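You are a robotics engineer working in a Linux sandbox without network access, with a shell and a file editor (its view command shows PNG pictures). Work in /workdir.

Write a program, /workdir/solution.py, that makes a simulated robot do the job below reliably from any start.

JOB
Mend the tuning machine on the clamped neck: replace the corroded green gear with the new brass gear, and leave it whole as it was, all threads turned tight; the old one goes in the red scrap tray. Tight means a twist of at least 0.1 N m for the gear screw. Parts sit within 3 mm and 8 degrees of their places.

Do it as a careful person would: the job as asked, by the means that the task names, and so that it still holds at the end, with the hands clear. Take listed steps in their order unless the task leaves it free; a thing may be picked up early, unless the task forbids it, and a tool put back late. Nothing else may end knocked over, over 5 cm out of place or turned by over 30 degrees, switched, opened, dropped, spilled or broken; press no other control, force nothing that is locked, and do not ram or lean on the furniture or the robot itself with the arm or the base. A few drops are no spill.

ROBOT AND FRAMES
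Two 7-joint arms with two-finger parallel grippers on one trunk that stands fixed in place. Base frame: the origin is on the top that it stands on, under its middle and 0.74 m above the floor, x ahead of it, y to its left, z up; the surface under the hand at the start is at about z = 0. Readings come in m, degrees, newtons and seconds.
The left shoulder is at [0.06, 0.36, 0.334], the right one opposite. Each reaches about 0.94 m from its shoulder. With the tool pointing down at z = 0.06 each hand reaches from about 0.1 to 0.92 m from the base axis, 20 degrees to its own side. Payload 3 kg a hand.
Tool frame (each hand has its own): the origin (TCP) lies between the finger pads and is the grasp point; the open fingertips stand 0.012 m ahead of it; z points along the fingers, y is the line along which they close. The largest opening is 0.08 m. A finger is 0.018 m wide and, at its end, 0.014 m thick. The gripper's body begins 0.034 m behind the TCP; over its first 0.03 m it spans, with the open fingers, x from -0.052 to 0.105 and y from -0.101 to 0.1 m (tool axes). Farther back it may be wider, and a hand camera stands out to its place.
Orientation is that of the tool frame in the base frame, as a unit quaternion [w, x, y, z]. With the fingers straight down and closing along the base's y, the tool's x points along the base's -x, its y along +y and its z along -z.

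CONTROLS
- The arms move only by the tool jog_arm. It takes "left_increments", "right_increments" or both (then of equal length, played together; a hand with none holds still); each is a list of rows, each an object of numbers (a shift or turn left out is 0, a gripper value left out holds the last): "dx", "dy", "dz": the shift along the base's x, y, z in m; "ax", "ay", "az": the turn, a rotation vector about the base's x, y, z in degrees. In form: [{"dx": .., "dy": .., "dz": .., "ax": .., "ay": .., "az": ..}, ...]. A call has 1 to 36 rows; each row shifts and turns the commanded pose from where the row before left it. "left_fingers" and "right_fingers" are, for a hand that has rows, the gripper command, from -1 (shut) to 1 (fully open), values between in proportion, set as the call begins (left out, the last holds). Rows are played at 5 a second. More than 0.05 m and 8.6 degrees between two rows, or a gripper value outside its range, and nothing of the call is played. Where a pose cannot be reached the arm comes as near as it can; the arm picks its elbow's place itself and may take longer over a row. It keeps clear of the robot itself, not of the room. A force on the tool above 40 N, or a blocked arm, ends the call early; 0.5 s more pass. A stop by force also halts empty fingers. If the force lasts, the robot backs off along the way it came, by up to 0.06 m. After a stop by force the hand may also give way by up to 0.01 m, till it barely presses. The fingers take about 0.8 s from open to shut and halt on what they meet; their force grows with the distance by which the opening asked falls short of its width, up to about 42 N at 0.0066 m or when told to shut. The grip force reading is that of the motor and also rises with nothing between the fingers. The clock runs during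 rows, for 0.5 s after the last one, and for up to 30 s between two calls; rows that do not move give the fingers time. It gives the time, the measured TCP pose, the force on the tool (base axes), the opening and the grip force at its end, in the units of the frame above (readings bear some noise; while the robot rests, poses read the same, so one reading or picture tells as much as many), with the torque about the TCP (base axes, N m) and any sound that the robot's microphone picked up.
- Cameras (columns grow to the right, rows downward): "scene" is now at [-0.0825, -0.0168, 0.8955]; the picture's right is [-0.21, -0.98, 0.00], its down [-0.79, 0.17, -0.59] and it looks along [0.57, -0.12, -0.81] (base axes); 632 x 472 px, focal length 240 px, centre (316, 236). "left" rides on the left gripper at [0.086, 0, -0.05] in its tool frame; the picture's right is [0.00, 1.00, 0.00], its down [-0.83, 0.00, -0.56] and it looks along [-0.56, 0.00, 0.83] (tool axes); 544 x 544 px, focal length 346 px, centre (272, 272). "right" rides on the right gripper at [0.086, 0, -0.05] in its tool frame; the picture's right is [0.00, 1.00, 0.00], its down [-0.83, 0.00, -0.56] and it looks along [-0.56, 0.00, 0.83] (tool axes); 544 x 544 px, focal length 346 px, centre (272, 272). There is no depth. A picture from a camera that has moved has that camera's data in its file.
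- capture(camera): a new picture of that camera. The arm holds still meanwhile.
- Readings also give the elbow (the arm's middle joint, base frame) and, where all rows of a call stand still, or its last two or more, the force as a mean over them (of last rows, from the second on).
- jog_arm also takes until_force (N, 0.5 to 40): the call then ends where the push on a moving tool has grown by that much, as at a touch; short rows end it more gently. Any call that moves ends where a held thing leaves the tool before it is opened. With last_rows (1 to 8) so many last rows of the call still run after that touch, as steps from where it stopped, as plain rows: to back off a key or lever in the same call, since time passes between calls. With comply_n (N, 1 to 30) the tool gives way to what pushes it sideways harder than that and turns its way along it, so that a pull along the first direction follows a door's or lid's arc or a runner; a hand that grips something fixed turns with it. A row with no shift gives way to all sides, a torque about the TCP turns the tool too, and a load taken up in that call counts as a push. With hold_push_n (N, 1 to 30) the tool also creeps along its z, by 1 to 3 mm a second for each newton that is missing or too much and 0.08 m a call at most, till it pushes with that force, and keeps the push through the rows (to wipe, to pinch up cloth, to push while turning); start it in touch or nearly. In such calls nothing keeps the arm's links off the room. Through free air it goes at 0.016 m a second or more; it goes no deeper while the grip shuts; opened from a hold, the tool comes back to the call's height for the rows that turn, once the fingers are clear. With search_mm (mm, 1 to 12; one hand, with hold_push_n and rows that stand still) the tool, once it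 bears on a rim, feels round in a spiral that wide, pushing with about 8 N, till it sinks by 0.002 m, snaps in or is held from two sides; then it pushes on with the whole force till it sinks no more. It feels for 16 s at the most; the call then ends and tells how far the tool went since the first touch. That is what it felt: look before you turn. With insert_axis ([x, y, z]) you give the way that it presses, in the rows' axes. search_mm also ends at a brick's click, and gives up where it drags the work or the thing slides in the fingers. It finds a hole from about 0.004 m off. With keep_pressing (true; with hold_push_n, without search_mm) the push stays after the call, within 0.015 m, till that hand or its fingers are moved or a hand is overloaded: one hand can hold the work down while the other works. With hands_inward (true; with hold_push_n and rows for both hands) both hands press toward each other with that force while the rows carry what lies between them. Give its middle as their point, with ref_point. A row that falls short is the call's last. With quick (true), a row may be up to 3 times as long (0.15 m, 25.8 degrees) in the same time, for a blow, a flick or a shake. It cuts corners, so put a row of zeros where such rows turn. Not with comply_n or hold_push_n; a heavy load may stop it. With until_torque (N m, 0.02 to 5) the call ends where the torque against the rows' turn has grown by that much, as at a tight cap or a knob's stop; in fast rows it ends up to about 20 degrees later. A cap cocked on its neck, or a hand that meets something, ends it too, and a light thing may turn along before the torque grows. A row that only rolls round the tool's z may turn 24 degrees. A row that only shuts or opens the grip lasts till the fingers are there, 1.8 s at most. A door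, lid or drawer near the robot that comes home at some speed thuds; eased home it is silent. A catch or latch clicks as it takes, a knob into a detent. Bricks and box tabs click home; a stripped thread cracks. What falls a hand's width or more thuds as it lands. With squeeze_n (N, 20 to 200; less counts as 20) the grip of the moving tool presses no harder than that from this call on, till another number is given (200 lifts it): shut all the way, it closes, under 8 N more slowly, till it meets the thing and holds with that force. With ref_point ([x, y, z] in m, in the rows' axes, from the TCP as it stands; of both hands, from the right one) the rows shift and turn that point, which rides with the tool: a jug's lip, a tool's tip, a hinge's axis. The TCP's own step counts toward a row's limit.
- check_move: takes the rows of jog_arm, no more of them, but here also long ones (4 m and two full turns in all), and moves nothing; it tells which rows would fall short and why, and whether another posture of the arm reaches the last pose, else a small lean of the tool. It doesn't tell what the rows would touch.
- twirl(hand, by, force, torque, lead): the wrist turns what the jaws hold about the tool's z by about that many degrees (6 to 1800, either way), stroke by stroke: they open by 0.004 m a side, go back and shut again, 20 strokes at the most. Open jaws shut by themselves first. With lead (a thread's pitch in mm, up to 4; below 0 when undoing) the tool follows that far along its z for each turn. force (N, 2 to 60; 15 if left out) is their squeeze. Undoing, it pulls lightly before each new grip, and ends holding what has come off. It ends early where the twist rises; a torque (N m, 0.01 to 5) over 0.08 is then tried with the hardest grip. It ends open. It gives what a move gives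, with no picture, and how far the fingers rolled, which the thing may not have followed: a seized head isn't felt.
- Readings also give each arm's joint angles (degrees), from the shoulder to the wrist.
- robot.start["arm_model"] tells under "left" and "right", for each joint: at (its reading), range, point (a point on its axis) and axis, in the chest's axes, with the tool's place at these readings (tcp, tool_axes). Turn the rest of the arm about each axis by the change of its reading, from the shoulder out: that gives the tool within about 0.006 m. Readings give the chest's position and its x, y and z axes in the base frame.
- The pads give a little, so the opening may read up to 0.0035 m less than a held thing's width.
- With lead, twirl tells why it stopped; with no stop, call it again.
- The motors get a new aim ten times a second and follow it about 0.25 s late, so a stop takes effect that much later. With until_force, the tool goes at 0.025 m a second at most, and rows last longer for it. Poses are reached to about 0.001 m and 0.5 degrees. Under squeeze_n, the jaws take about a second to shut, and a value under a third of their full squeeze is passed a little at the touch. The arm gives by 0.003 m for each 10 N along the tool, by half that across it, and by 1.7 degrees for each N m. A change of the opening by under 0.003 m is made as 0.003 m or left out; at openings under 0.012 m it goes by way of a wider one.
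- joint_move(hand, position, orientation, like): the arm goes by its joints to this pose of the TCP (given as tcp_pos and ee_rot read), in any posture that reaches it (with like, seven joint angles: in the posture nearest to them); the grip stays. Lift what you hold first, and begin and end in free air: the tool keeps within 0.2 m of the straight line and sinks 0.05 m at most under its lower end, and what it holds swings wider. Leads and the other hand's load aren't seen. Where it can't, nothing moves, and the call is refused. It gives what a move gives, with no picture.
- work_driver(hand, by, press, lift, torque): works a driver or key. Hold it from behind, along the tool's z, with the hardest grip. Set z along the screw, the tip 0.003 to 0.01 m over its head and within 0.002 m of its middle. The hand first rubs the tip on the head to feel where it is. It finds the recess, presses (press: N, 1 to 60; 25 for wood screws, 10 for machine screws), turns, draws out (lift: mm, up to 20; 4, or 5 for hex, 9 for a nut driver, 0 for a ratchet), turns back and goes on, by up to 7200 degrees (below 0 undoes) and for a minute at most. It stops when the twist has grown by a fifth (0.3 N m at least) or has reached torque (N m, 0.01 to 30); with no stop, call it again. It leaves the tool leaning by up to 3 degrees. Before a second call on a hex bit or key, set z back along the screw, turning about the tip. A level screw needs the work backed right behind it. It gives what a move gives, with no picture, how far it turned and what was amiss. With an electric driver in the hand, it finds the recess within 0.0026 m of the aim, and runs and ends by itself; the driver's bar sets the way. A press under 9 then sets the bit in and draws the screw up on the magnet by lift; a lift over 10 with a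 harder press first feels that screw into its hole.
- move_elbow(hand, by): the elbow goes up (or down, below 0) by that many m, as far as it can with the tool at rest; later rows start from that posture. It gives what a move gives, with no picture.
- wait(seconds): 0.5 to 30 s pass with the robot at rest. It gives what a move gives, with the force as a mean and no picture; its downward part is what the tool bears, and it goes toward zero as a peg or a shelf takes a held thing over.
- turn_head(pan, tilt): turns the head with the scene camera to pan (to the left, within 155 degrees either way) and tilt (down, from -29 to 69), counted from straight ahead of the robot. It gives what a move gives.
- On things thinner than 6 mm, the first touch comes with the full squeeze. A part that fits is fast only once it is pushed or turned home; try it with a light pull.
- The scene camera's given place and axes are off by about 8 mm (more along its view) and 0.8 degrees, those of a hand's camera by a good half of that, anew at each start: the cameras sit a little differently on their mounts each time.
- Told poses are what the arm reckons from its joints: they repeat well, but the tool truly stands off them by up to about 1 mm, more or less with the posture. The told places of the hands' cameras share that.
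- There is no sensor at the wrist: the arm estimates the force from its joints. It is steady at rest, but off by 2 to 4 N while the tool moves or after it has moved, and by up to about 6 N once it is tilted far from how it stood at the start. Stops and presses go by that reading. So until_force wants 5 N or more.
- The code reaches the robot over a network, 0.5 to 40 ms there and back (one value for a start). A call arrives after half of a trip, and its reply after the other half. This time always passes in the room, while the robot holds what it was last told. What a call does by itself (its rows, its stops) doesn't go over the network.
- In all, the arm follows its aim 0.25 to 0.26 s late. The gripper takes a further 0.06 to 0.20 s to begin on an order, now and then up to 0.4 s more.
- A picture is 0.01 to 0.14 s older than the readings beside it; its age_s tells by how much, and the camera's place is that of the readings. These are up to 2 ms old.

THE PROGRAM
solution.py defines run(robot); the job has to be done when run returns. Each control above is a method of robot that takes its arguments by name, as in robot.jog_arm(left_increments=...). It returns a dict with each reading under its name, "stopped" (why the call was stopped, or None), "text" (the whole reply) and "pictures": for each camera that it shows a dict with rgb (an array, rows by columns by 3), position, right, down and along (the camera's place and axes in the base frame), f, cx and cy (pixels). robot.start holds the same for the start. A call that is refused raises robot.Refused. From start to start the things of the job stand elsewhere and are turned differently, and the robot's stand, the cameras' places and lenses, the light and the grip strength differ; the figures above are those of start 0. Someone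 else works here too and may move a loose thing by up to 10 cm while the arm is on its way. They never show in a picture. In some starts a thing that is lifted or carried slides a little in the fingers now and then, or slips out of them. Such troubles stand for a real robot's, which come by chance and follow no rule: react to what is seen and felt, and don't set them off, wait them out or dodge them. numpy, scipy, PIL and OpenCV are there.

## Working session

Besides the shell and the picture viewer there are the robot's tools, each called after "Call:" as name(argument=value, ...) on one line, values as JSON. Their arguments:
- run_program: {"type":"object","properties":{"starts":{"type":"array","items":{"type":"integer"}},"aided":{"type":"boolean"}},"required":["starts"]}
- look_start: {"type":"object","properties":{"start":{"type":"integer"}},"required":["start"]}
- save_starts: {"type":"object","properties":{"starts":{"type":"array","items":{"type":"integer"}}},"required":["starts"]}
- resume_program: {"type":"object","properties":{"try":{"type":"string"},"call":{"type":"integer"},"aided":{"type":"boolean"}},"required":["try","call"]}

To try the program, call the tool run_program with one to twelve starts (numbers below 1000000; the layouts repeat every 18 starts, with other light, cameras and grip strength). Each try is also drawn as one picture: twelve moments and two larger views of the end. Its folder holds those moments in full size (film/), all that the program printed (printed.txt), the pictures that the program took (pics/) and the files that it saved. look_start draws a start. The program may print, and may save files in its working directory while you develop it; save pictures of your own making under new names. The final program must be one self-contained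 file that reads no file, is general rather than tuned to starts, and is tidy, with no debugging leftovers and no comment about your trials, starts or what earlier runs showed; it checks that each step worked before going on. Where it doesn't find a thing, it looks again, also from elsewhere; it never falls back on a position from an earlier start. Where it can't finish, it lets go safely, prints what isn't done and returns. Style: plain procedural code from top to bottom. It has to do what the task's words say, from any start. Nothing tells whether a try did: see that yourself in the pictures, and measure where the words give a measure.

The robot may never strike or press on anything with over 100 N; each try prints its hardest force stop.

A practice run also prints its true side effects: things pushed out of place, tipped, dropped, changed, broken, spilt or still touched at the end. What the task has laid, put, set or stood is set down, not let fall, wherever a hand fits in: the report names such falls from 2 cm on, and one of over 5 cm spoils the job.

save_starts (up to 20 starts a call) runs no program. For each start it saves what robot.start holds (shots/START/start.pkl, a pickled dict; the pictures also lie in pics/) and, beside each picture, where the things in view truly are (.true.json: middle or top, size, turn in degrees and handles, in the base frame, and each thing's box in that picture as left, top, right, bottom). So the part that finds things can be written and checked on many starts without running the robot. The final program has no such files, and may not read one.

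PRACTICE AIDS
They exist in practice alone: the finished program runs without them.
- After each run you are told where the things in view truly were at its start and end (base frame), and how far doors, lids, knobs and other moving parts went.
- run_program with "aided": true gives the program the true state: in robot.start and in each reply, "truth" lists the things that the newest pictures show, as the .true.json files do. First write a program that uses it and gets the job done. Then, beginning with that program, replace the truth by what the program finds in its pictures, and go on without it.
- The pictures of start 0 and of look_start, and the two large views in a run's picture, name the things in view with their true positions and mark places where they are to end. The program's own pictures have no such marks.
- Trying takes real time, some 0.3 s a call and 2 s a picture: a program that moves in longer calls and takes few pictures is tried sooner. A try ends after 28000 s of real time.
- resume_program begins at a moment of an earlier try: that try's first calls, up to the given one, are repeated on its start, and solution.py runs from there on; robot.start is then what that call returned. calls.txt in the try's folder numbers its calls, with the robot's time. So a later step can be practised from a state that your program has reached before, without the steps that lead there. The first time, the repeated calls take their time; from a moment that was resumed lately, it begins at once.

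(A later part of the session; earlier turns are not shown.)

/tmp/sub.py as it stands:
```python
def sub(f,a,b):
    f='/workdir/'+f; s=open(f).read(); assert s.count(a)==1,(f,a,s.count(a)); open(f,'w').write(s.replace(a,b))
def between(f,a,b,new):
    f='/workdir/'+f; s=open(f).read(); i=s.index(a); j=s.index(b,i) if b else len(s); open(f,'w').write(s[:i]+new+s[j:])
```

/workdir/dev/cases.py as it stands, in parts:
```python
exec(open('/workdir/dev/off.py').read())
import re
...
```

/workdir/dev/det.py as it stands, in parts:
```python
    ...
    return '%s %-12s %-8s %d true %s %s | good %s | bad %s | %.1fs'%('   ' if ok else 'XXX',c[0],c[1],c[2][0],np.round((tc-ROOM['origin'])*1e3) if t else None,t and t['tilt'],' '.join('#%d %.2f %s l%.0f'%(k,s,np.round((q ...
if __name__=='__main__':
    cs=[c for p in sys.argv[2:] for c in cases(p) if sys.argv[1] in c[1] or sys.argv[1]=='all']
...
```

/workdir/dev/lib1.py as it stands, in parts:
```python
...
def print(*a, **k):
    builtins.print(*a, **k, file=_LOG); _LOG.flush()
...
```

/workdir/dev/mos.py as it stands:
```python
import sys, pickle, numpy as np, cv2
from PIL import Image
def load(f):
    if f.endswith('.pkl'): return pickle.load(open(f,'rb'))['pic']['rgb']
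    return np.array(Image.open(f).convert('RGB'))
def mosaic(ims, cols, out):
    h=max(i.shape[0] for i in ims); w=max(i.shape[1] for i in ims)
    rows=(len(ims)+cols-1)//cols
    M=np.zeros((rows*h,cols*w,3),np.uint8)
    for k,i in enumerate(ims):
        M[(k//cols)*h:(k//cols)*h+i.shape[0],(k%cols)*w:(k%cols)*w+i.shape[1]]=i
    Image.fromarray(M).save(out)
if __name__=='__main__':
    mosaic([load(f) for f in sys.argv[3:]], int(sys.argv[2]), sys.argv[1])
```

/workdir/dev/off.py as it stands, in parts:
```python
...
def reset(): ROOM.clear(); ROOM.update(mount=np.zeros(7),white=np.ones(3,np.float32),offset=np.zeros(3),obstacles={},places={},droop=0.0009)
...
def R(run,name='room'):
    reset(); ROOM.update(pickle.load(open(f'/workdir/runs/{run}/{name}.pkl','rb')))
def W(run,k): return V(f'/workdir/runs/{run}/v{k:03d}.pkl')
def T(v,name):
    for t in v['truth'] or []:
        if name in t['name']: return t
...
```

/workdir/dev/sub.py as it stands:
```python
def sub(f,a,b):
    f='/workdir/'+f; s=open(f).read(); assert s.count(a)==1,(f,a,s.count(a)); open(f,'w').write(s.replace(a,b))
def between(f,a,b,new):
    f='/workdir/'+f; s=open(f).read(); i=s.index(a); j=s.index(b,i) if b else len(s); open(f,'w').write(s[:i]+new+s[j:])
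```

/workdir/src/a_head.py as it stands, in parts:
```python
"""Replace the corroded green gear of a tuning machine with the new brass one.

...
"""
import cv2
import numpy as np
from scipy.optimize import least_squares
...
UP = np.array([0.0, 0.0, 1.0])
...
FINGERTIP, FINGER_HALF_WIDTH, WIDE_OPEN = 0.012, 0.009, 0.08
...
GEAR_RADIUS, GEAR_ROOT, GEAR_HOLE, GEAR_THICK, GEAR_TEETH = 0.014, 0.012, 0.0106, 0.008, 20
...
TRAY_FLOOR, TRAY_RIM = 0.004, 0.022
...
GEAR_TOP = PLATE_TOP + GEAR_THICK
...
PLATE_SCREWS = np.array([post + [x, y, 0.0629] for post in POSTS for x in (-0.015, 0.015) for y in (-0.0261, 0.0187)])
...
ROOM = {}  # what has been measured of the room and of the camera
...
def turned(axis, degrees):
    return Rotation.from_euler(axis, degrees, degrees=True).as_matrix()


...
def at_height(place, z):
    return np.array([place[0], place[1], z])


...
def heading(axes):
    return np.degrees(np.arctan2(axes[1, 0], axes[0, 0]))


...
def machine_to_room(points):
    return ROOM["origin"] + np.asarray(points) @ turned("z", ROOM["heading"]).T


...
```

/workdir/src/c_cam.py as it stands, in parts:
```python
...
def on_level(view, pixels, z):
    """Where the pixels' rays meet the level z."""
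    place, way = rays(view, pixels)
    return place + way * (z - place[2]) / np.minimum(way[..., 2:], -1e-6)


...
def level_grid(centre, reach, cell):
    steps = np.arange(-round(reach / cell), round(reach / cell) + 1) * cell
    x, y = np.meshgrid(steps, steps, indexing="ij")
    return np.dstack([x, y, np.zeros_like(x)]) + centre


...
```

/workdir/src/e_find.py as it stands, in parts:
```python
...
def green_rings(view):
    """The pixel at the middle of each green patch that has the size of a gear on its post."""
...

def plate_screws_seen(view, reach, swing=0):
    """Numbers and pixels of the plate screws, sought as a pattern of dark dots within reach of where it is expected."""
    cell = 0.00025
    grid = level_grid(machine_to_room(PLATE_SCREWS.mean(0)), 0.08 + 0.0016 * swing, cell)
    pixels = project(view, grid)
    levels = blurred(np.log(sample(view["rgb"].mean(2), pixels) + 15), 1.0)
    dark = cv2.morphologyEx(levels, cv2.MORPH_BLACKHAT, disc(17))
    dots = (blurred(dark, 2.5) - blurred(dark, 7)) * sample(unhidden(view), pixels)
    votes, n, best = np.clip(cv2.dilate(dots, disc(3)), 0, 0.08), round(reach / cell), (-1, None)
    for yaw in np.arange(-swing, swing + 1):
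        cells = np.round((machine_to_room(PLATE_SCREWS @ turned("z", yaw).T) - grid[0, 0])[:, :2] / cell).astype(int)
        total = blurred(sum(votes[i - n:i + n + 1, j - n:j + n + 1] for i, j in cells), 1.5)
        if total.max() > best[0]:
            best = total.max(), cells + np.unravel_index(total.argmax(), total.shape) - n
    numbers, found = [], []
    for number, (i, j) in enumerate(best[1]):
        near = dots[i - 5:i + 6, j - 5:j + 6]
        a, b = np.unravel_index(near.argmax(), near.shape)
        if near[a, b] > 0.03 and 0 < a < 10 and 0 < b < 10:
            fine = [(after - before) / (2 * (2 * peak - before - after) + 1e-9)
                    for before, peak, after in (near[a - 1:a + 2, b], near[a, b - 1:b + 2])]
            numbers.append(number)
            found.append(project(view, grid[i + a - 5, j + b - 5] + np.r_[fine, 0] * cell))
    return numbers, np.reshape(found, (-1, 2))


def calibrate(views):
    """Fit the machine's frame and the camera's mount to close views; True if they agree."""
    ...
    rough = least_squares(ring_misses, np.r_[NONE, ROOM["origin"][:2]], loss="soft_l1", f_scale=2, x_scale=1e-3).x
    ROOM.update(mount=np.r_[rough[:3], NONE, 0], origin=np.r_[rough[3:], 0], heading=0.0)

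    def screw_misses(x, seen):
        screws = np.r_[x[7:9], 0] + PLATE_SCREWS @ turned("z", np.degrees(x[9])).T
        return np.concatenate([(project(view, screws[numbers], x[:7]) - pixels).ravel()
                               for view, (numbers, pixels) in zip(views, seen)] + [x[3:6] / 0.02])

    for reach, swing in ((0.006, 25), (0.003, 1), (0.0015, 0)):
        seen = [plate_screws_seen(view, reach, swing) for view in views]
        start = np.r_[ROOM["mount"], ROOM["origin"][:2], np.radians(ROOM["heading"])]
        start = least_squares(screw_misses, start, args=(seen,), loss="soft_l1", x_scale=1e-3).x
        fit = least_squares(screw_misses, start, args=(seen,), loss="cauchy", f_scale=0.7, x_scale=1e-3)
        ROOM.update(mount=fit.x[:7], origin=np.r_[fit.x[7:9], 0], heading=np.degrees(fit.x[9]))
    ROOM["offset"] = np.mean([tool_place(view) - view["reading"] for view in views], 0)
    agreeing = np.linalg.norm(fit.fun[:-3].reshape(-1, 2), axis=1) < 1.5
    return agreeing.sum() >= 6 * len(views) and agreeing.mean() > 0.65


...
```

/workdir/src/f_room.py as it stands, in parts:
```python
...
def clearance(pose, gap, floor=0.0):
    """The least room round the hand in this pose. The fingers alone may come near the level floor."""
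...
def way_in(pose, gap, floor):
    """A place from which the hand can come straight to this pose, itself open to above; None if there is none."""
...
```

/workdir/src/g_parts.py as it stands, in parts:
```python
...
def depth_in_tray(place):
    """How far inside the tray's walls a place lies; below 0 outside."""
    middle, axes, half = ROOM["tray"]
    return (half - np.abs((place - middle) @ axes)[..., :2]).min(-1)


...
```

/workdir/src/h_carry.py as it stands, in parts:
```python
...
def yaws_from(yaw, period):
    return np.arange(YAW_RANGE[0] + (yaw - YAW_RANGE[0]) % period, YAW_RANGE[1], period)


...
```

View /tmp/o.png

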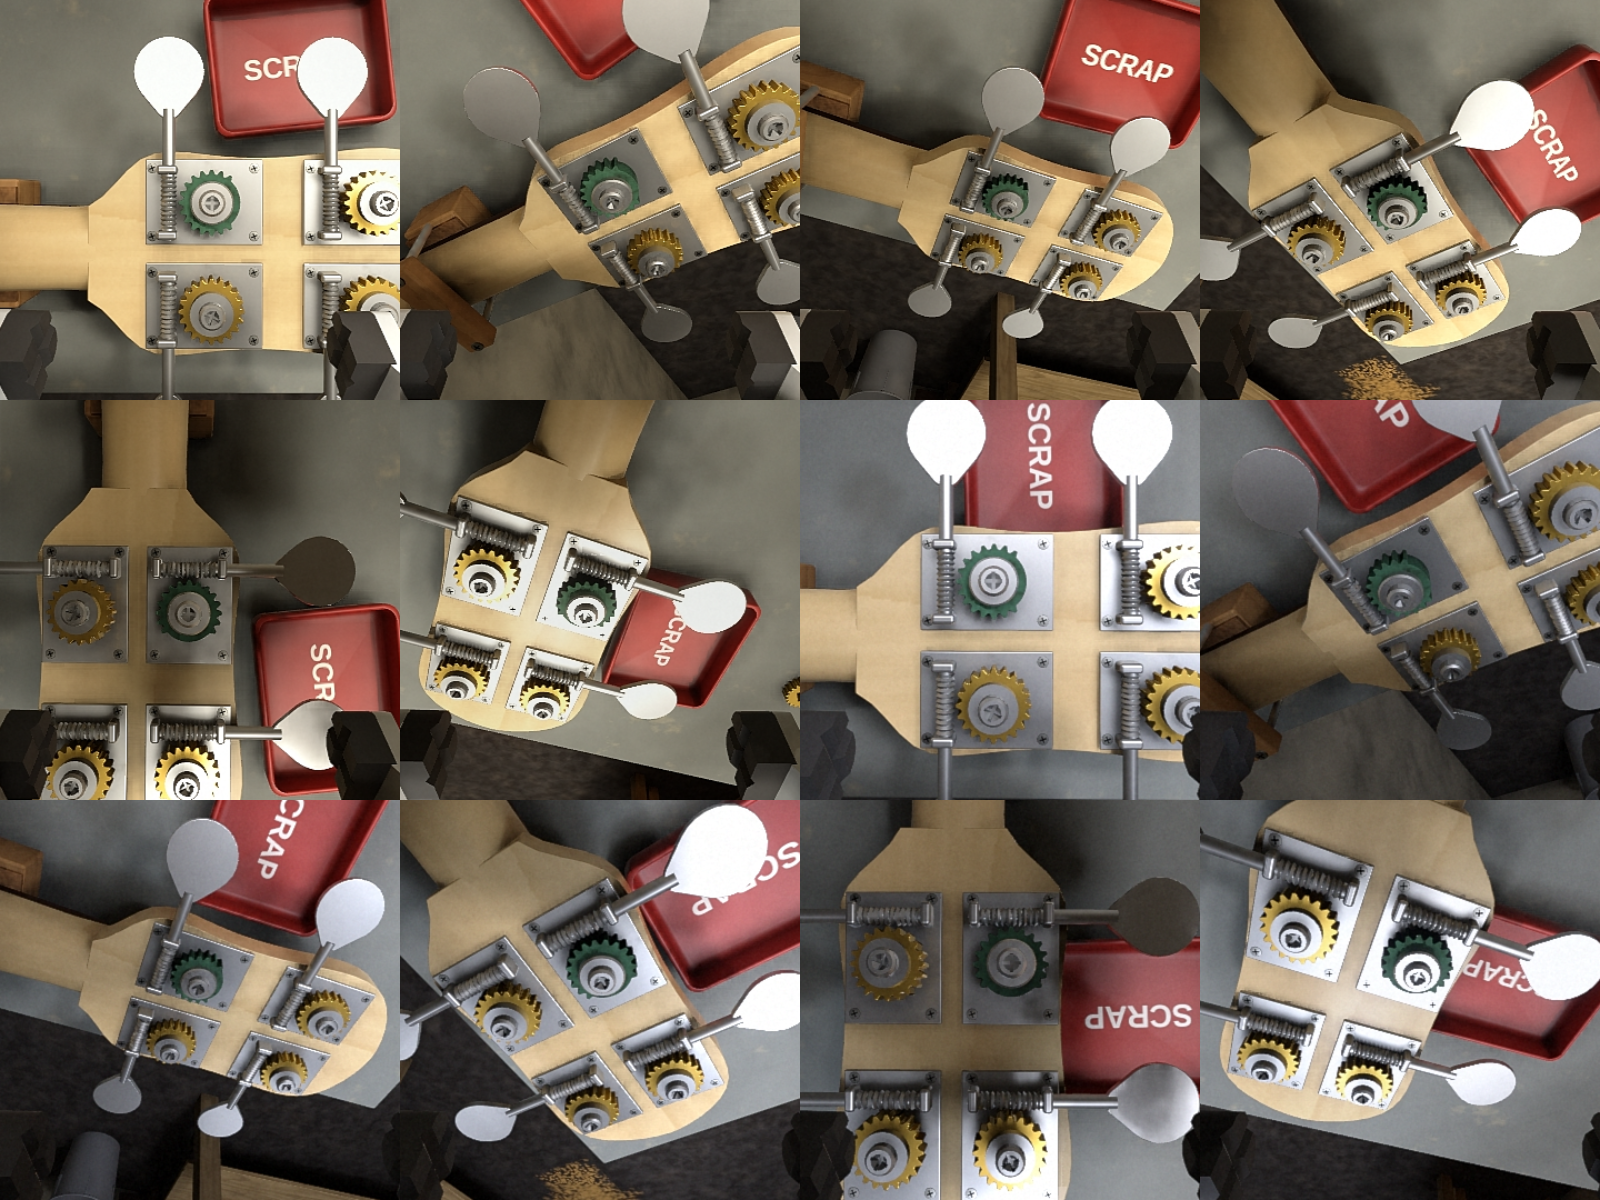

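```bash
cd /workdir && cat > dev/calrep.py <<'EOF'
exec(open('/workdir/dev/off.py').read())
from multiprocessing import Pool
cv2.setNumThreads(1)
_ps=plate_screws_seen; _ls=least_squares; LOG=[]
def least_squares(*a,**k):
    r=_ls(*a,**k); LOG.append(r); return r
def one(run):
    reset(); LOG.clear(); ROOM['droop']=0; v=W(run,1)
    grey = np.median(v["rgb"][60:360, 150:400].reshape(-1, 3), 0); ROOM['white']=grey.mean()/grey; v=W(run,1)
    px=sorted(green_rings(v), key=lambda pixel: np.linalg.norm(pixel - v["middle"]))[0]
    ROOM.update(origin=at_height(on_level(v,px,GEAR_TOP),0),heading=0.)
    o0=ROOM['origin'].copy()
    vs=[W(run,k) for k in range(8,16)]; t=np.array((T(vs[0],'corroded') or T(vs[1],'corroded') or dict(centre=[0,0,0]))['centre'])
    ok=calibrate(vs); f=LOG[-1]; e=np.linalg.norm(f.fun[:-3].reshape(-1,2),axis=1)
    s='%s %s err %s hd %.1f mount %s n %d/%d rms %.2f  rough %s %s'%(run,ok,np.round((ROOM['origin']-t)[:2]*1e3,1),ROOM['heading'],np.round(ROOM['mount']*1e3,1),(e<1.5).sum(),len(e),np.sqrt((e[e<1.5]**2).mean()),np.round(LOG[0].x[:3]*1e3,1),np.round((LOG[0].x[3:5]-t[:2])*1e3,1))
    if not ok or len(sys.argv)==2 and '*' not in sys.argv[1]:
        for r in LOG[1:]:
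            e=np.linalg.norm(r.fun[:-3].reshape(-1,2),axis=1); s+='\n    %s %d/%d med %.2f'%(np.round(np.r_[r.x[:7],r.x[7:9]-t[:2],r.x[9]]*1e3,1),(e<1.5).sum(),len(e),np.median(e))
    return s
if __name__=='__main__':
    runs=[os.path.basename(d) for p in sys.argv[1:] for d in sorted(glob.glob('/workdir/runs/'+p))]
    for l in Pool(2).imap(one,runs): print(re.sub(r'(?<=\S)  +',' ',l) if 0 else l,flush=True)
EOF
export OMP_NUM_THREADS=1 OPENBLAS_NUM_THREADS=1; python dev/calrep.py '021_*' '020_start[2-5]' | sed 's/\([^ ]\)   */\1 /g'
```

```text
021_start0 True err [ 0.9 -0.4] hd 0.2 mount [-0.2 0.2 -6.4 2.2 7.1 -6.9 2.7] n 124/127 rms 0.48 rough [0.9 1.6 1.3] [ 0.8 -1.3]
021_start1 True err [-0.5 -0.4] hd 0.0 mount [-2.4 4.2 6.2 -0.4 -0.3 7.2 1.9] n 124/126 rms 0.43 rough [-2.5 5.8 0.2] [-0.3 -1.2]
021_start10 False err [4.1 0.2] hd 5.2 mount [-12.1 6.8 1.1 5.4 38.8 -74.5 2.7] n 13/26 rms 0.76 rough [-5.2 5.3 -0.5] [ 0.5 -0.4]
    [ -9.2 3.1 4.5 -8.2 24.4 -77.9 4.4 3.9 0.9 95.1] 6/35 med 4.22
    [-12.3 4.3 3.1 -3. 40.3 -86.2 4.3 3.6 0.6 102.8] 7/35 med 4.59
    [ -9.6 3.7 3.6 -4.5 26.8 -60.1 5.2 2.9 0.8 57.4] 6/33 med 2.52
    [-11.3 6. 1.1 -2.9 33.2 -67. 1.9 3.8 0.8 73.9] 15/33 med 2.33
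    [-11.3 5.8 1.4 1.8 35. -66.6 3.1 4. 0.1 82.9] 13/26 med 1.44
    [-12.1 6.8 1.1 5.4 38.8 -74.5 2.7 4.1 0.2 90.8] 13/26 med 1.48
021_start11 True err [ 0.1 -0.8] hd -0.7 mount [ 1.3 1.9 -3.2 -0.5 -7.2 16.1 2.2] n 124/126 rms 0.57 rough [ 0.1 3.5 -0. ] [-0.1 -1.5]
021_start12 True err [0.2 0.6] hd -0.5 mount [ 4.7 0.6 9.6 -3.5 -6.9 1.1 1.9] n 126/126 rms 0.55 rough [3.7 2.8 0.3] [ 0.3 -0.1]
021_start13 True err [ 0.5 -0.1] hd 0.1 mount [ 0.1 -0. 2.2 4.6 -1.5 -1.9 1.6] n 126/127 rms 0.46 rough [-0.2 0.7 0.4] [ 0.6 -1.1]
021_start14 False err [0.9 0.2] hd -0.6 mount [-0.5 -1.9 -8.2 -5.4 -1.8 -4.5 2. ] n 42/49 rms 0.32 rough [-0.7 0.6 0.5] [ 0.9 -0.7]
    [ -3.2 -6.1 3.5 -22.6 4.5 -9.3 4.1 0.5 -2.1 -7.9] 7/35 med 4.80
    [ -1.7 -9.7 4.8 -41.5 -5. -1.5 3.2 1.1 -3. -11.5] 5/35 med 4.30
    [ -6. -3.4 -0.6 -11. 19.3 7.2 2.8 1.6 -1.2 -12.6] 19/41 med 1.53
    [ -5.4 -3.5 -0.4 -9.8 16.7 9.3 3.7 1.4 -1.1 -18.8] 19/41 med 1.77
    [ -0.3 -2.1 -6.5 -5.7 -4.6 16.4 2.1 0.9 -0.1 -32.6] 43/49 med 0.50
    [ -0.5 -1.9 -8.2 -5.4 -1.8 -4.5 2. 0.9 0.2 -10.2] 42/49 med 0.33
021_start15 True err [ 0.1 -1.5] hd 0.1 mount [-0.6 0. -3.3 -1.9 -4.1 -1.1 2.2] n 126/127 rms 0.49 rough [-1.4 1.9 0.1] [ 0.2 -2.3]
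021_start6 True err [-0.6 -0. ] hd -0.3 mount [ 4.4 2.3 -0.8 2.3 -3.7 6.4 2.8] n 126/126 rms 0.43 rough [3.7 3.6 0.5] [-0.7 -0.8]
021_start7 False err [-2.3 -0.9] hd -2.9 mount [ 0.6 -3.6 1.8 -9.9 8.3 -0.6 1.8] n 14/28 rms 0.87 rough [ 2. -1. 1.] [ 0.4 -1.8]
    [ -5.2 -7.6 -1.1 -43.4 36.2 8.9 -4.1 -0.5 -1.6 -34.1] 6/40 med 4.61
    [ -2.7 -9.4 0.4 -52.1 21.8 1.6 -3.5 -1.7 -1.2 -48.5] 7/40 med 4.04
    [ -1.9 -7.4 0.4 -40.5 17. -17.1 -1.7 -1.5 -0.4 -28.5] 10/37 med 2.63
    [ -1.7 -6.6 0.3 -34.2 15.2 -3.7 -1. -1.3 -0.7 -41.2] 11/37 med 2.68
    [ 0.9 -5.5 2.2 -21.6 6. 4.8 1.4 -2.3 -0.9 -56.6] 14/28 med 1.42
    [ 0.6 -3.6 1.8 -9.9 8.3 -0.6 1.8 -2.3 -0.9 -51.1] 14/28 med 1.46
021_start8 True err [-0.4 -0.5] hd -0.1 mount [-1.7 -1.8 -1.7 -0.7 2.8 2.7 2.4] n 126/127 rms 0.44 rough [-1.2 0. 0.6] [-0.4 -1.3]
021_start9 True err [-1.3 1.4] hd -0.2 mount [-3.4 1. 2. -8.5 0.7 5.7 1.4] n 121/124 rms 0.66 rough [-3.3 3.7 -0.4] [-1.1 0.6]
020_start2 True err [ 0.2 -0.1] hd -0.8 mount [ 7.1 0.1 2.7 9.8 -7.5 14.6 1.7] n 126/127 rms 0.60 rough [ 5.9 -0.3 1.1] [ 0.2 -0.9]
020_start3 True err [-0.5 0.2] hd -0.2 mount [-1.8 -3.2 -1.6 0.4 -8.1 -1.3 1.7] n 124/127 rms 0.44 rough [-3.2 -1.7 1.1] [-0.4 -0.6]
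020_start4 True err [0.4 1.4] hd -0.1 mount [ 1.1 -1.1 -4.3 0.4 -7. 4.4 1.6] n 125/127 rms 0.55 rough [-0.1 0.1 0.9] [0.4 0.5]
020_start5 True err [-1.1 0.4] hd -0.2 mount [-0.6 -0. -3.7 1.3 5.9 3.7 2.1] n 126/126 rms 0.42 rough [0.3 1.2 0.6] [-1.1 -0.5]
```

```bash
cd /workdir && python - <<'EOF'
exec(open('/workdir/dev/sub.py').read())
sub('src/e_find.py','def plate_screws_seen(view, reach, swing=0):','def plate_screws_seen(view, reach, swing=0, scales=(1,)):')
sub('src/e_find.py','''    for yaw in np.arange(-swing, swing + 1):
        cells = np.round((machine_to_room(PLATE_SCREWS @ turned("z", yaw).T) - grid[0, 0])[:, :2] / cell).astype(int)
''','''    for yaw, scale in product(range(-swing, swing + 1), scales):
        pattern = machine_to_room(scale * PLATE_SCREWS @ turned("z", yaw).T)
        cells = np.round((pattern - grid[0, 0])[:, :2] / cell).astype(int)
''')
sub('src/e_find.py','0.08 + 0.0016 * swing','0.08 + 0.002 * swing')
sub('src/e_find.py','''    for reach, swing in ((0.006, 25), (0.003, 1), (0.0015, 0)):
        seen = [plate_screws_seen(view, reach, swing) for view in views]
''','''    for reach, swing, stretch in ((0.006, 20, 8), (0.003, 1, 2), (0.0015, 0, 0)):
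        scales = 1 + 0.0125 * np.arange(-stretch, stretch + 1)
        seen = [plate_screws_seen(view, reach, swing, scales) for view in views]
''')
sub('src/a_head.py','import cv2\n','from itertools import product\n\nimport cv2\n')
EOF
export OMP_NUM_THREADS=1 OPENBLAS_NUM_THREADS=1; time python dev/calrep.py '021_*' '020_start[2-5]' '018*' | sed 's/\([^ ]\)   */\1 /g'
```

```text
021_start0 True err [ 0.9 -0.4] hd 0.3 mount [-0.2 0.2 -6.4 2.2 7.1 -7. 2.7] n 124/127 rms 0.48 rough [0.9 1.6 1.3] [ 0.8 -1.3]
021_start1 True err [-0.5 -0.4] hd 0.0 mount [-2.4 4.2 6.2 -0.3 -0.3 7.1 1.9] n 124/126 rms 0.43 rough [-2.5 5.8 0.2] [-0.3 -1.2]
021_start10 True err [0.3 0.8] hd -0.3 mount [-3.9 3.6 8.9 -0.2 -6.7 2.6 1.5] n 125/126 rms 0.48 rough [-5.2 5.3 -0.5] [ 0.5 -0.4]
021_start11 True err [ 0.1 -0.7] hd -0.7 mount [ 1.3 1.9 -3.2 -0.5 -7.2 16.1 2.2] n 124/126 rms 0.57 rough [ 0.1 3.5 -0. ] [-0.1 -1.5]
021_start12 True err [0.2 0.6] hd -0.5 mount [ 4.7 0.6 9.6 -3.5 -6.9 1.2 1.9] n 126/126 rms 0.55 rough [3.7 2.8 0.3] [ 0.3 -0.1]
021_start13 True err [ 0.5 -0.1] hd 0.1 mount [ 0.1 -0. 2.2 4.6 -1.5 -1.9 1.6] n 126/127 rms 0.46 rough [-0.2 0.7 0.4] [ 0.6 -1.1]
021_start14 True err [0.9 0.3] hd -0.0 mount [ -0.7 -1.6 -8.8 -4.3 -0.3 -12.9 1.9] n 126/127 rms 0.38 rough [-0.7 0.6 0.5] [ 0.9 -0.7]
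021_start15 True err [ 0.1 -1.5] hd 0.1 mount [-0.6 0. -3.3 -1.8 -4.1 -1.1 2.2] n 126/127 rms 0.49 rough [-1.4 1.9 0.1] [ 0.2 -2.3]
021_start6 True err [-0.6 -0. ] hd -0.3 mount [ 4.4 2.3 -0.8 2.3 -3.7 6.4 2.8] n 126/126 rms 0.42 rough [3.7 3.6 0.5] [-0.7 -0.8]
021_start7 True err [ 0.6 -0.6] hd -0.2 mount [ 2.3 -2.3 -11.1 -1. -0.4 -2.8 1.3] n 126/126 rms 0.39 rough [ 2. -1. 1.] [ 0.4 -1.8]
021_start8 True err [-0.4 -0.5] hd -0.1 mount [-1.7 -1.8 -1.7 -0.8 2.8 2.5 2.4] n 126/126 rms 0.44 rough [-1.2 0. 0.6] [-0.4 -1.3]
021_start9 True err [-1.3 1.4] hd -0.2 mount [-3.4 1. 2. -8.5 0.7 5.7 1.4] n 121/124 rms 0.66 rough [-3.3 3.7 -0.4] [-1.1 0.6]
020_start2 True err [ 0.2 -0.1] hd -0.8 mount [ 7.1 0.1 2.7 9.8 -7.5 14.6 1.7] n 126/127 rms 0.60 rough [ 5.9 -0.3 1.1] [ 0.2 -0.9]
020_start3 True err [-0.5 0.2] hd -0.2 mount [-1.8 -3.2 -1.6 0.4 -8.1 -1.3 1.7] n 124/127 rms 0.44 rough [-3.2 -1.7 1.1] [-0.4 -0.6]
020_start4 True err [0.4 1.4] hd -0.1 mount [ 1.1 -1.1 -4.3 0.3 -6.9 4.2 1.6] n 125/126 rms 0.55 rough [-0.1 0.1 0.9] [0.4 0.5]
020_start5 True err [-1.1 0.4] hd -0.2 mount [-0.6 -0. -3.7 1.3 5.9 3.6 2.1] n 126/126 rms 0.42 rough [0.3 1.2 0.6] [-1.1 -0.5]
018_start0 True err [ 0.7 -0.3] hd 0.2 mount [ 0.6 -0.2 -6.3 -0.4 3. -6.3 2.6] n 111/123 rms 0.69 rough [ 1. 1.8 -10.7] [ 0.6 -1. ]
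018_start1 True err [-0.5 -0.3] hd 0.6 mount [-3.6 4.5 5.8 0. 7.1 -2.3 1.5] n 109/114 rms 0.50 rough [-2.7 5.7 -0.4] [-0.4 -1.3]
018_start13 True err [ 0.5 -0. ] hd -0.1 mount [ 1.1 0.3 2.2 6.1 -7.9 1.1 1.7] n 119/123 rms 0.58 rough [-0.1 0.9 -3.6] [ 0.5 -0.8]
018_start14 True err [1. 0.2] hd -0.5 mount [-0.4 -1.4 -8.6 -2. -3.1 -5.1 2.4] n 119/122 rms 0.49 rough [ -0.9 0.5 -10.4] [ 1. -0.5]
018_start17 True err [-0.2 -0.3] hd 0.2 mount [ 3. 0.6 4.7 0.7 -0.8 -4.4 1.3] n 94/97 rms 0.43 rough [ 3. 1.5 -1.2] [-0.4 -0.8]
018_start5 True err [-1.3 0.5] hd -0.4 mount [ 0.2 -0.3 -3.3 0.6 2.4 5.6 2.5] n 116/117 rms 0.56 rough [ 0.4 1.4 -8.7] [-1.2 -0.1]
018_start6 True err [-0.8 -0.1] hd -0.3 mount [ 4.1 1.7 -0.7 -1.2 -2.5 6.5 2.7] n 106/112 rms 0.47 rough [ 3.8 3.7 -6.9] [-0.6 -0.7]multiprocessing.pool.RemoteTraceback: 
"""
Traceback (most recent call last):
  File "/workdir/dev/calrep.py", line 13, in one
    vs=[W(run,k) for k in range(8,16)]; t=np.array((T(vs[0],'corroded') or T(vs[1],'corroded') or dict(centre=[0,0,0]))['centre'])
        ~^^^^^^^
  File "<string>", line 13, in W
  File "<string>", line 10, in V
FileNotFoundError: [Errno 2] No such file or directory: '/workdir/runs/018_start9/v008.pkl'
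"""

The above exception was the direct cause of the following exception:

Traceback (most recent call last):
  File "/workdir/dev/calrep.py", line 22, in <module>
    for l in Pool(2).imap(one,runs): print(re.sub(r'(?<=\S)  +',' ',l) if 0 else l,flush=True)
             ~~~~~~~~~~~~^^^^^^^^^^
FileNotFoundError: [Errno 2] No such file or directory: '/workdir/runs/018_start9/v008.pkl'

real	0m23.555s
user	0m42.753s
sys	0m1.838s
```

```bash
cd /workdir && cat > /tmp/a.py <<'EOF'
exec(open('/workdir/dev/off.py').read())
R('021_start6'); ROOM['obstacles'].pop('old gear',None)
print(ROOM['tray'][0]-ROOM['origin'], heading(ROOM['tray'][1]), ROOM['tray'][2], {k:len(v) for k,v in ROOM['obstacles'].items()})
spots = level_grid(ROOM["tray"][0] + TRAY_FLOOR * UP, 0.04, 0.008).reshape(-1, 3)
spots = sorted(spots[depth_in_tray(spots) > GEAR_RADIUS + 0.006], key=lambda spot: -depth_in_tray(spot))
for tilt in (0,-12,15,30,45):
    rise = 0.008 / 6 + FINGERTIP * np.cos(np.radians(tilt)) + FINGER_HALF_WIDTH * abs(np.sin(np.radians(tilt)))
    out=[]
    for b in spots:
        for yaw in yaws_from(0,15):
            out.append((clearance((b+rise*UP,yaw,tilt),0.032,b[2]+0.001),yaw,*np.round((b-ROOM['origin'])*1e3)))
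    out.sort(reverse=True)
    for o in out[:3]:
        b=ROOM['origin']+np.array(o[2:])/1e3
        print(tilt,np.round(o,4), way_in((b+rise*UP,o[1],tilt),0.032,0.005))
import matplotlib; matplotlib.use('Agg'); import matplotlib.pyplot as plt
for k,v in ROOM['obstacles'].items():
    p=v[:,:3]-ROOM['origin']; plt.scatter(p[:,0],p[:,1],c=p[:,2],s=4,vmin=0,vmax=0.2)
plt.axis('equal'); plt.colorbar(); plt.savefig('/tmp/o.png',dpi=90)
EOF
python /tmp/a.py; grep -E "^ *21[5-9]" runs/021_start6/calls.txt | cut -c1-300
```

```text
[-0.0772  0.0433  0.    ] 33.980220794677734 [0.0394 0.0489] {'machine': 5582, 'tall': 1889, 'tray': 360, 'new gear': 65, 'washer': 65}
0 [ -0.001 180.    -61.     35.      4.   ] None
0 [ -0.001 180.    -69.     51.      4.   ] None
0 [ -0.001 180.    -69.     43.      4.   ] None
-12 [ -0.001 180.    -77.     43.      4.   ] None
-12 [ -0.001 180.    -85.     51.      4.   ] None
-12 [ -0.001 180.    -85.     43.      4.   ] None
15 [ -0.001 180.    -69.     43.      4.   ] None
15 [ -0.001 180.    -69.     35.      4.   ] None
15 [ -0.001 180.    -77.     43.      4.   ] None
30 [ -0.0005 180.     -77.      43.       4.    ] None
30 [ -0.001 180.    -69.     43.      4.   ] None
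30 [ -0.001 180.    -69.     35.      4.   ] None
45 [ -0.001  60.    -69.     35.      4.   ] None
45 [ -0.001  60.    -77.     43.      4.   ] None
45 [ -0.001  45.    -69.     43.      4.   ] None
215 265.9 s jog_arm
216 267.0 s jog_arm
217 269.3 s jog_arm
218 289.2 s jog_arm
219 290.8 s jog_armTraceback (most recent call last):
  File "/tmp/a.py", line 16, in <module>
    import matplotlib; matplotlib.use('Agg'); import matplotlib.pyplot as plt
    ^^^^^^^^^^^^^^^^^
ModuleNotFoundError: No module named 'matplotlib'
```

```bash
cd /workdir && grep -H STOP runs/02[01]_*/log.txt | grep -v "changed by as much" | cut -c1-230; for r in 021_start14 021_start8 021_start13; do echo $r; dev/L $r "TOUCH|plan_grasp|> set_down|< set_down|screw_in|TRUE gear screw" | sed -n '/fit_new_gear/,$p' | cut -c1-130; done
```

```text
runs/021_start0/log.txt: 296  387.4      STOP stopped in row 3 (right hand): it sank and bears again, or is held from two sides; the commanded pose is now the measured one (-0.4 0.0 74.6) [-0.7, 0.0, 2.7] 0.0264
runs/021_start13/log.txt: 306  389.6      STOP stopped in row 3 (right hand): it sank and bears again, or is held from two sides; the commanded pose is now the measured one (-0.0 0.6 75.0) [-2.1, -0.9, 0.0] 0.0267
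runs/021_start7/log.txt: 258  296.2      STOP stopped in row 1 (right hand): the force on the tool passed its limit at 40 N (the readings are from after the stop); the commanded pose is now the me (0.0 -0.6 87.6) [0.3, 0.2, 1.5] 0
runs/021_start8/log.txt: 284  364.4      STOP stopped in row 1 (right hand): the held thing left the tool; the commanded pose is now the measured one (-207.2 18.9 99.4) [-1.0, 1.4, -0.7] 0.0
runs/021_start8/log.txt: 303  390.1      STOP stopped in row 6 (right hand): the held thing left the tool; the commanded pose is now the measured one (-214.7 19.8 34.7) [-1.3, 1.3, -0.7] 0.0
runs/021_start8/log.txt: 339  435.2      STOP stopped in row 3 (right hand): it sank and bears again, or is held from two sides; the commanded pose is now the measured one (0.1 0.4 74.3) [-0.2, 1.1, 1.5] 0.027
021_start14
 334  409.7  > fit_new_gear 
 346  422.2  < locate  -> [[(-155.9 74.1 4.0), h6.7 l0.0], [v79, v80, v81]]
 346  422.2  TRUE new brass gear (-156.9 73.6 4.0) -173.0 0
 355  436.2  < pick_up  -> True
 358  442.0  > square_up_gear 
 361  444.1  < square_up_gear  -> True
 361  444.1  TRUE new brass gear (-0.9 -0.4 84.0) -87.0 1
 364  450.8  STOP row 25 TOUCH  (0.2 0.3 75.4) [0.3, 0.1, 1.3] 0.0267
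 377  464.5  < locate  -> [[(-0.2 0.3 66.0), h2.7 l0.0], [v85, v86, v87]]
 377  464.5  TRUE new brass gear (-0.9 -0.4 66.0) -87.0 0
 377  464.5  < fit_new_gear  -> None
 377  464.5  > put_back_screw 
 387  474.6  < locate  -> [[(-151.2 -20.6 2.0), h0.0 l0.0], [v88, v89, v90]]
 387  474.6  TRUE thick gear washer (-151.9 -20.4 2.0) 152.0 0
 396  490.0  < pick_up  -> True
 409  505.1  STOP row 25 TOUCH  (-0.1 -0.0 82.5) [-0.1, 0.4, 0.8] 0.0164
 421  518.1  < locate  -> [[(0.0 0.3 72.0), h0.0 l0.0], [v95, v96, v97]]
 421  518.1  TRUE thick gear washer (-0.9 0.6 72.0) -164.0 0
 421  518.1  < put_back_screw  -> None
 421  518.1  > tighten_screw 
 421  518.1  > turn_screw  7 True
 473  598.3  < turn_screw  -> None
 482  609.0  STOP row 21 TOUCH  (0.3 0.1 89.9) [-1.0, 1.9, 1.3] 0.0
 484  610.7  = feel_head  -> 0.0779
 484  610.7  > turn_screw  4 True
 533  698.2  < turn_screw  -> None
 533  698.2  < tighten_screw  -> None
 535  702.4  END
021_start8
 234  290.9  > fit_new_gear 
 244  301.5  < locate  -> [[(-89.1 -83.5 4.0), h-43.5 l0.0], [v45, v46, v47]]
 244  301.5  TRUE new brass gear (-88.6 -83.5 4.0) -133.0 0
 254  322.9  < pick_up  -> True
 260  332.9  STOP row 14 TOUCH  (-210.4 20.8 16.5) [-0.9, 3.3, 1.7] 0.0266
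 273  347.0  < locate  -> [[(-210.1 18.9 4.0), h-0.9 l0.0], [v49, v50, v51]]
 273  347.0  TRUE new brass gear (-209.6 19.5 4.0) 179.0 0
 282  362.5  < pick_up  -> True
 284  364.4  STOP row 1 the held thing left the tool (-207.2 18.9 99.4) [-1.0, 1.4, -0.7] 0.0
 294  375.1  < locate  -> [[(-213.8 18.5 4.0), h-1.8 l0.0], [v53, v54, v55]]
 294  375.1  TRUE new brass gear (-213.6 18.5 4.0) 178.0 0
 303  390.1  STOP row 6 the held thing left the tool (-214.7 19.8 34.7) [-1.3, 1.3, -0.7] 0.0
 303  390.1  < pick_up  -> False
 313  400.6  < locate  -> [[(-213.6 18.0 4.0), h-1.8 l0.0], [v57, v58, v59]]
 313  400.6  TRUE new brass gear (-212.6 18.5 4.0) 178.0 0
 322  416.5  < pick_up  -> True
 325  420.8  > square_up_gear 
 328  422.7  < square_up_gear  -> True
 328  422.7  TRUE new brass gear (1.4 0.5 86.0) -180.0 0
 338  432.2  STOP row 18 TOUCH  (0.4 -1.1 81.5) [-0.9, 1.2, 1.9] 0.027
 339  435.2  STOP row 3 it sank and bears again, or is held from two sides (0.1 0.4 74.3) [-0.2, 1.1, 1.5] 0.027
 352  448.9  < locate  -> [[(-0.1 -0.0 66.0), h0.3 l0.0], [v65, v66, v67]]
 352  448.9  TRUE new brass gear (0.4 0.5 66.0) -180.0 0
 352  448.9  < fit_new_gear  -> None
 352  448.9  > put_back_screw 
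 362  458.8  < locate  -> [[(-149.8 -19.1 2.0), h0.0 l0.0], [v68, v69, v70]]
 362  458.8  TRUE thick gear washer (-149.6 -18.5 2.0) 154.0 0
 371  474.0  < pick_up  -> True
 384  489.5  STOP row 27 TOUCH  (0.1 -0.4 82.3) [0.0, 1.0, 0.2] 0.0166
 396  502.7  < locate  -> [[(0.0 -0.7 72.0), h0.0 l0.0], [v75, v76, v77]]
 396  502.7  TRUE thick gear washer (0.4 0.5 72.0) -164.0 0
 396  502.7  < put_back_screw  -> None
 396  502.7  > tighten_screw 
 396  502.7  > turn_screw  7 True
 458  587.7  < turn_screw  -> None
 471  600.8  STOP row 22 TOUCH  (-0.3 0.9 89.7) [-0.9, -0.1, 0.6] 0.0
 473  602.5  = feel_head  -> 0.0777
 473  602.5  > turn_screw  4 True
 522  689.0  < turn_screw  -> None
 522  689.0  < tighten_screw  -> None
 524  693.1  END
021_start13
 238  292.8  > fit_new_gear 
 249  304.4  < locate  -> [[(-104.5 44.7 4.0), h-15.0 l0.0], [v47, v48, v49]]
 249  304.4  TRUE new brass gear (-104.5 45.1 4.0) -15.0 0
 260  326.4  < pick_up  -> True
 266  336.9  STOP row 13 TOUCH  (-149.4 39.9 16.4) [-0.8, 0.5, -0.9] 0.0265
 280  353.9  < locate  -> [[(-149.5 39.9 4.0), h0.5 l0.0], [v51, v52, v53]]
 280  353.9  TRUE new brass gear (-149.5 40.1 4.0) 0.0 0
 289  367.5  < pick_up  -> True
 292  372.5  > square_up_gear 
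 295  374.5  < square_up_gear  -> True
 295  374.5  TRUE new brass gear (-1.5 -0.9 84.0) 90.0 0
 305  383.6  STOP row 15 TOUCH  (-0.3 -0.8 82.4) [-0.9, 2.5, 0.3] 0.0267
 306  389.6  STOP row 3 it sank and bears again, or is held from two sides (-0.0 0.6 75.0) [-2.1, -0.9, 0.0] 0.0267
 318  402.4  < locate  -> [[(-0.1 0.6 66.0), h-0.2 l0.0], [v59, v60, v61]]
 318  402.4  TRUE new brass gear (-0.5 0.1 66.0) 90.0 0
 318  402.4  < fit_new_gear  -> None
 318  402.4  > put_back_screw 
 329  414.5  < locate  -> [[(-132.1 119.8 2.0), h0.0 l0.0], [v62, v63, v64]]
 329  414.5  TRUE thick gear washer (-132.5 120.1 2.0) 118.0 0
 338  431.5  < pick_up  -> True
 347  444.6  STOP row 26 TOUCH  (0.3 0.9 83.0) [-2.0, 0.6, 0.0] 0.0162
 359  457.8  < locate  -> [[(0.3 -0.6 72.0), h0.0 l0.0], [v68, v69, v70]]
 359  457.8  TRUE thick gear washer (-0.5 -0.9 72.0) 96.0 0
 359  457.8  < put_back_screw  -> None
 359  457.8  > tighten_screw 
 359  457.8  > turn_screw  7 True
 421  542.5  < turn_screw  -> None
 427  551.0  STOP row 21 TOUCH  (0.4 0.4 90.2) [-1.8, 0.1, 0.2] 0.0
 429  552.7  = feel_head  -> 0.0782
 429  552.7  > turn_screw  4 True
 482  641.6  < turn_screw  -> None
 482  641.6  < tighten_screw  -> None
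 484  645.7  END
```

```bash
cd /workdir && for r in runs/02[01]_*; do echo -n "$r: "; sed -n '/> put_back_screw/,$p' $r/log.txt | grep -E "TRUE gear screw|feel_head" | sed 's/.*TRUE gear screw//; s/.*feel_head  ->/H/' | tr '\n' '|'; echo; done; python - <<'EOF'
import re
print(open('/workdir/runs/021_start13/printed.txt').read()[-600:])
EOF
```

```text
runs/020_start0: 
runs/020_start1:  (-131.4 19.4 7.0) 69.0 0|
runs/020_start2:  (-153.2 62.1 7.0) 53.0 0| (-0.2 0.1 75.0) 123.0 0| (-0.2 0.1 71.0) 96.0 0|H 0.0778| (-0.2 0.1 71.0) 85.0 0|
runs/020_start3:  (-129.5 99.8 7.0) 59.0 0| (0.5 -0.2 75.0) 121.0 0| (0.5 -0.2 71.0) 85.0 0|H 0.0781| (0.5 -0.2 71.0) 70.0 0|
runs/020_start4:  (-132.4 -83.4 7.0) 100.0 0| (-0.4 -1.4 75.0) 111.0 0| (-0.4 -1.4 71.0) 87.0 0|H 0.0779| (-0.4 -1.4 71.0) 75.0 0|
runs/020_start5:  (-129.9 -81.4 7.0) 119.0 0| (1.1 -0.4 75.0) 128.0 0| (1.1 -0.4 71.0) 87.0 0|H 0.0779| (1.1 -0.4 71.0) 73.0 0|
runs/021_start0:  (-129.9 -79.6 7.0) 119.0 0| (-0.9 0.4 75.0) 145.0 0| (-0.9 0.4 71.0) 95.0 0|H 0.0777| (-0.9 0.4 71.0) 79.0 0|
runs/021_start1:  (-131.5 20.4 7.0) 74.0 0| (0.5 0.4 75.0) 143.0 0| (0.5 0.4 71.0) 106.0 0|H 0.0778| (0.5 0.4 71.0) 94.0 0|
runs/021_start10: 
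runs/021_start11:  (-132.1 21.8 7.0) 86.0 0| (-0.1 0.8 75.0) 160.0 0| (-0.1 0.8 71.0) 107.0 0|H 0.0778| (-0.1 0.8 71.0) 91.0 0|
runs/021_start12:  (-152.2 -21.6 7.0) 114.0 0| (-0.2 -0.6 75.0) 155.0 0| (-0.2 -0.6 71.0) 130.0 0|H 0.078| (-0.2 -0.6 71.0) 117.0 0|
runs/021_start13:  (-132.5 120.1 7.0) 72.0 0| (-0.5 0.1 75.0) 22.0 0| (-0.5 0.1 71.0) -13.0 0|H 0.0782| (-0.5 0.1 71.0) -25.0 0|
runs/021_start14:  (-151.9 -21.4 7.0) 121.0 0| (-0.9 -0.4 75.0) 161.0 0| (-0.9 -0.4 71.0) 132.0 0|H 0.0779| (-0.9 -0.4 71.0) 119.0 0|
runs/021_start15:  (-131.1 -60.5 7.0) 131.0 0| (-0.1 1.5 75.0) 153.0 0| (-0.1 1.5 71.0) 130.0 0|H 0.0783| (-0.1 1.5 71.0) 118.0 0|
runs/021_start6: 
runs/021_start7: 
runs/021_start8:  (-149.6 -18.5 7.0) 102.0 0| (0.4 0.5 75.0) 143.0 0| (0.4 0.5 71.0) 115.0 0|H 0.0777| (0.4 0.5 71.0) 103.0 0|
runs/021_start9:  (-130.7 -62.4 7.0) 134.0 0| (1.3 -1.4 75.0) 162.0 0| (1.3 -1.4 71.0) 145.0 0|H 0.0781| (1.3 -1.4 71.0) 128.0 0|
The new gear is on, its screw is tight and the old gear lies in the tray.
```

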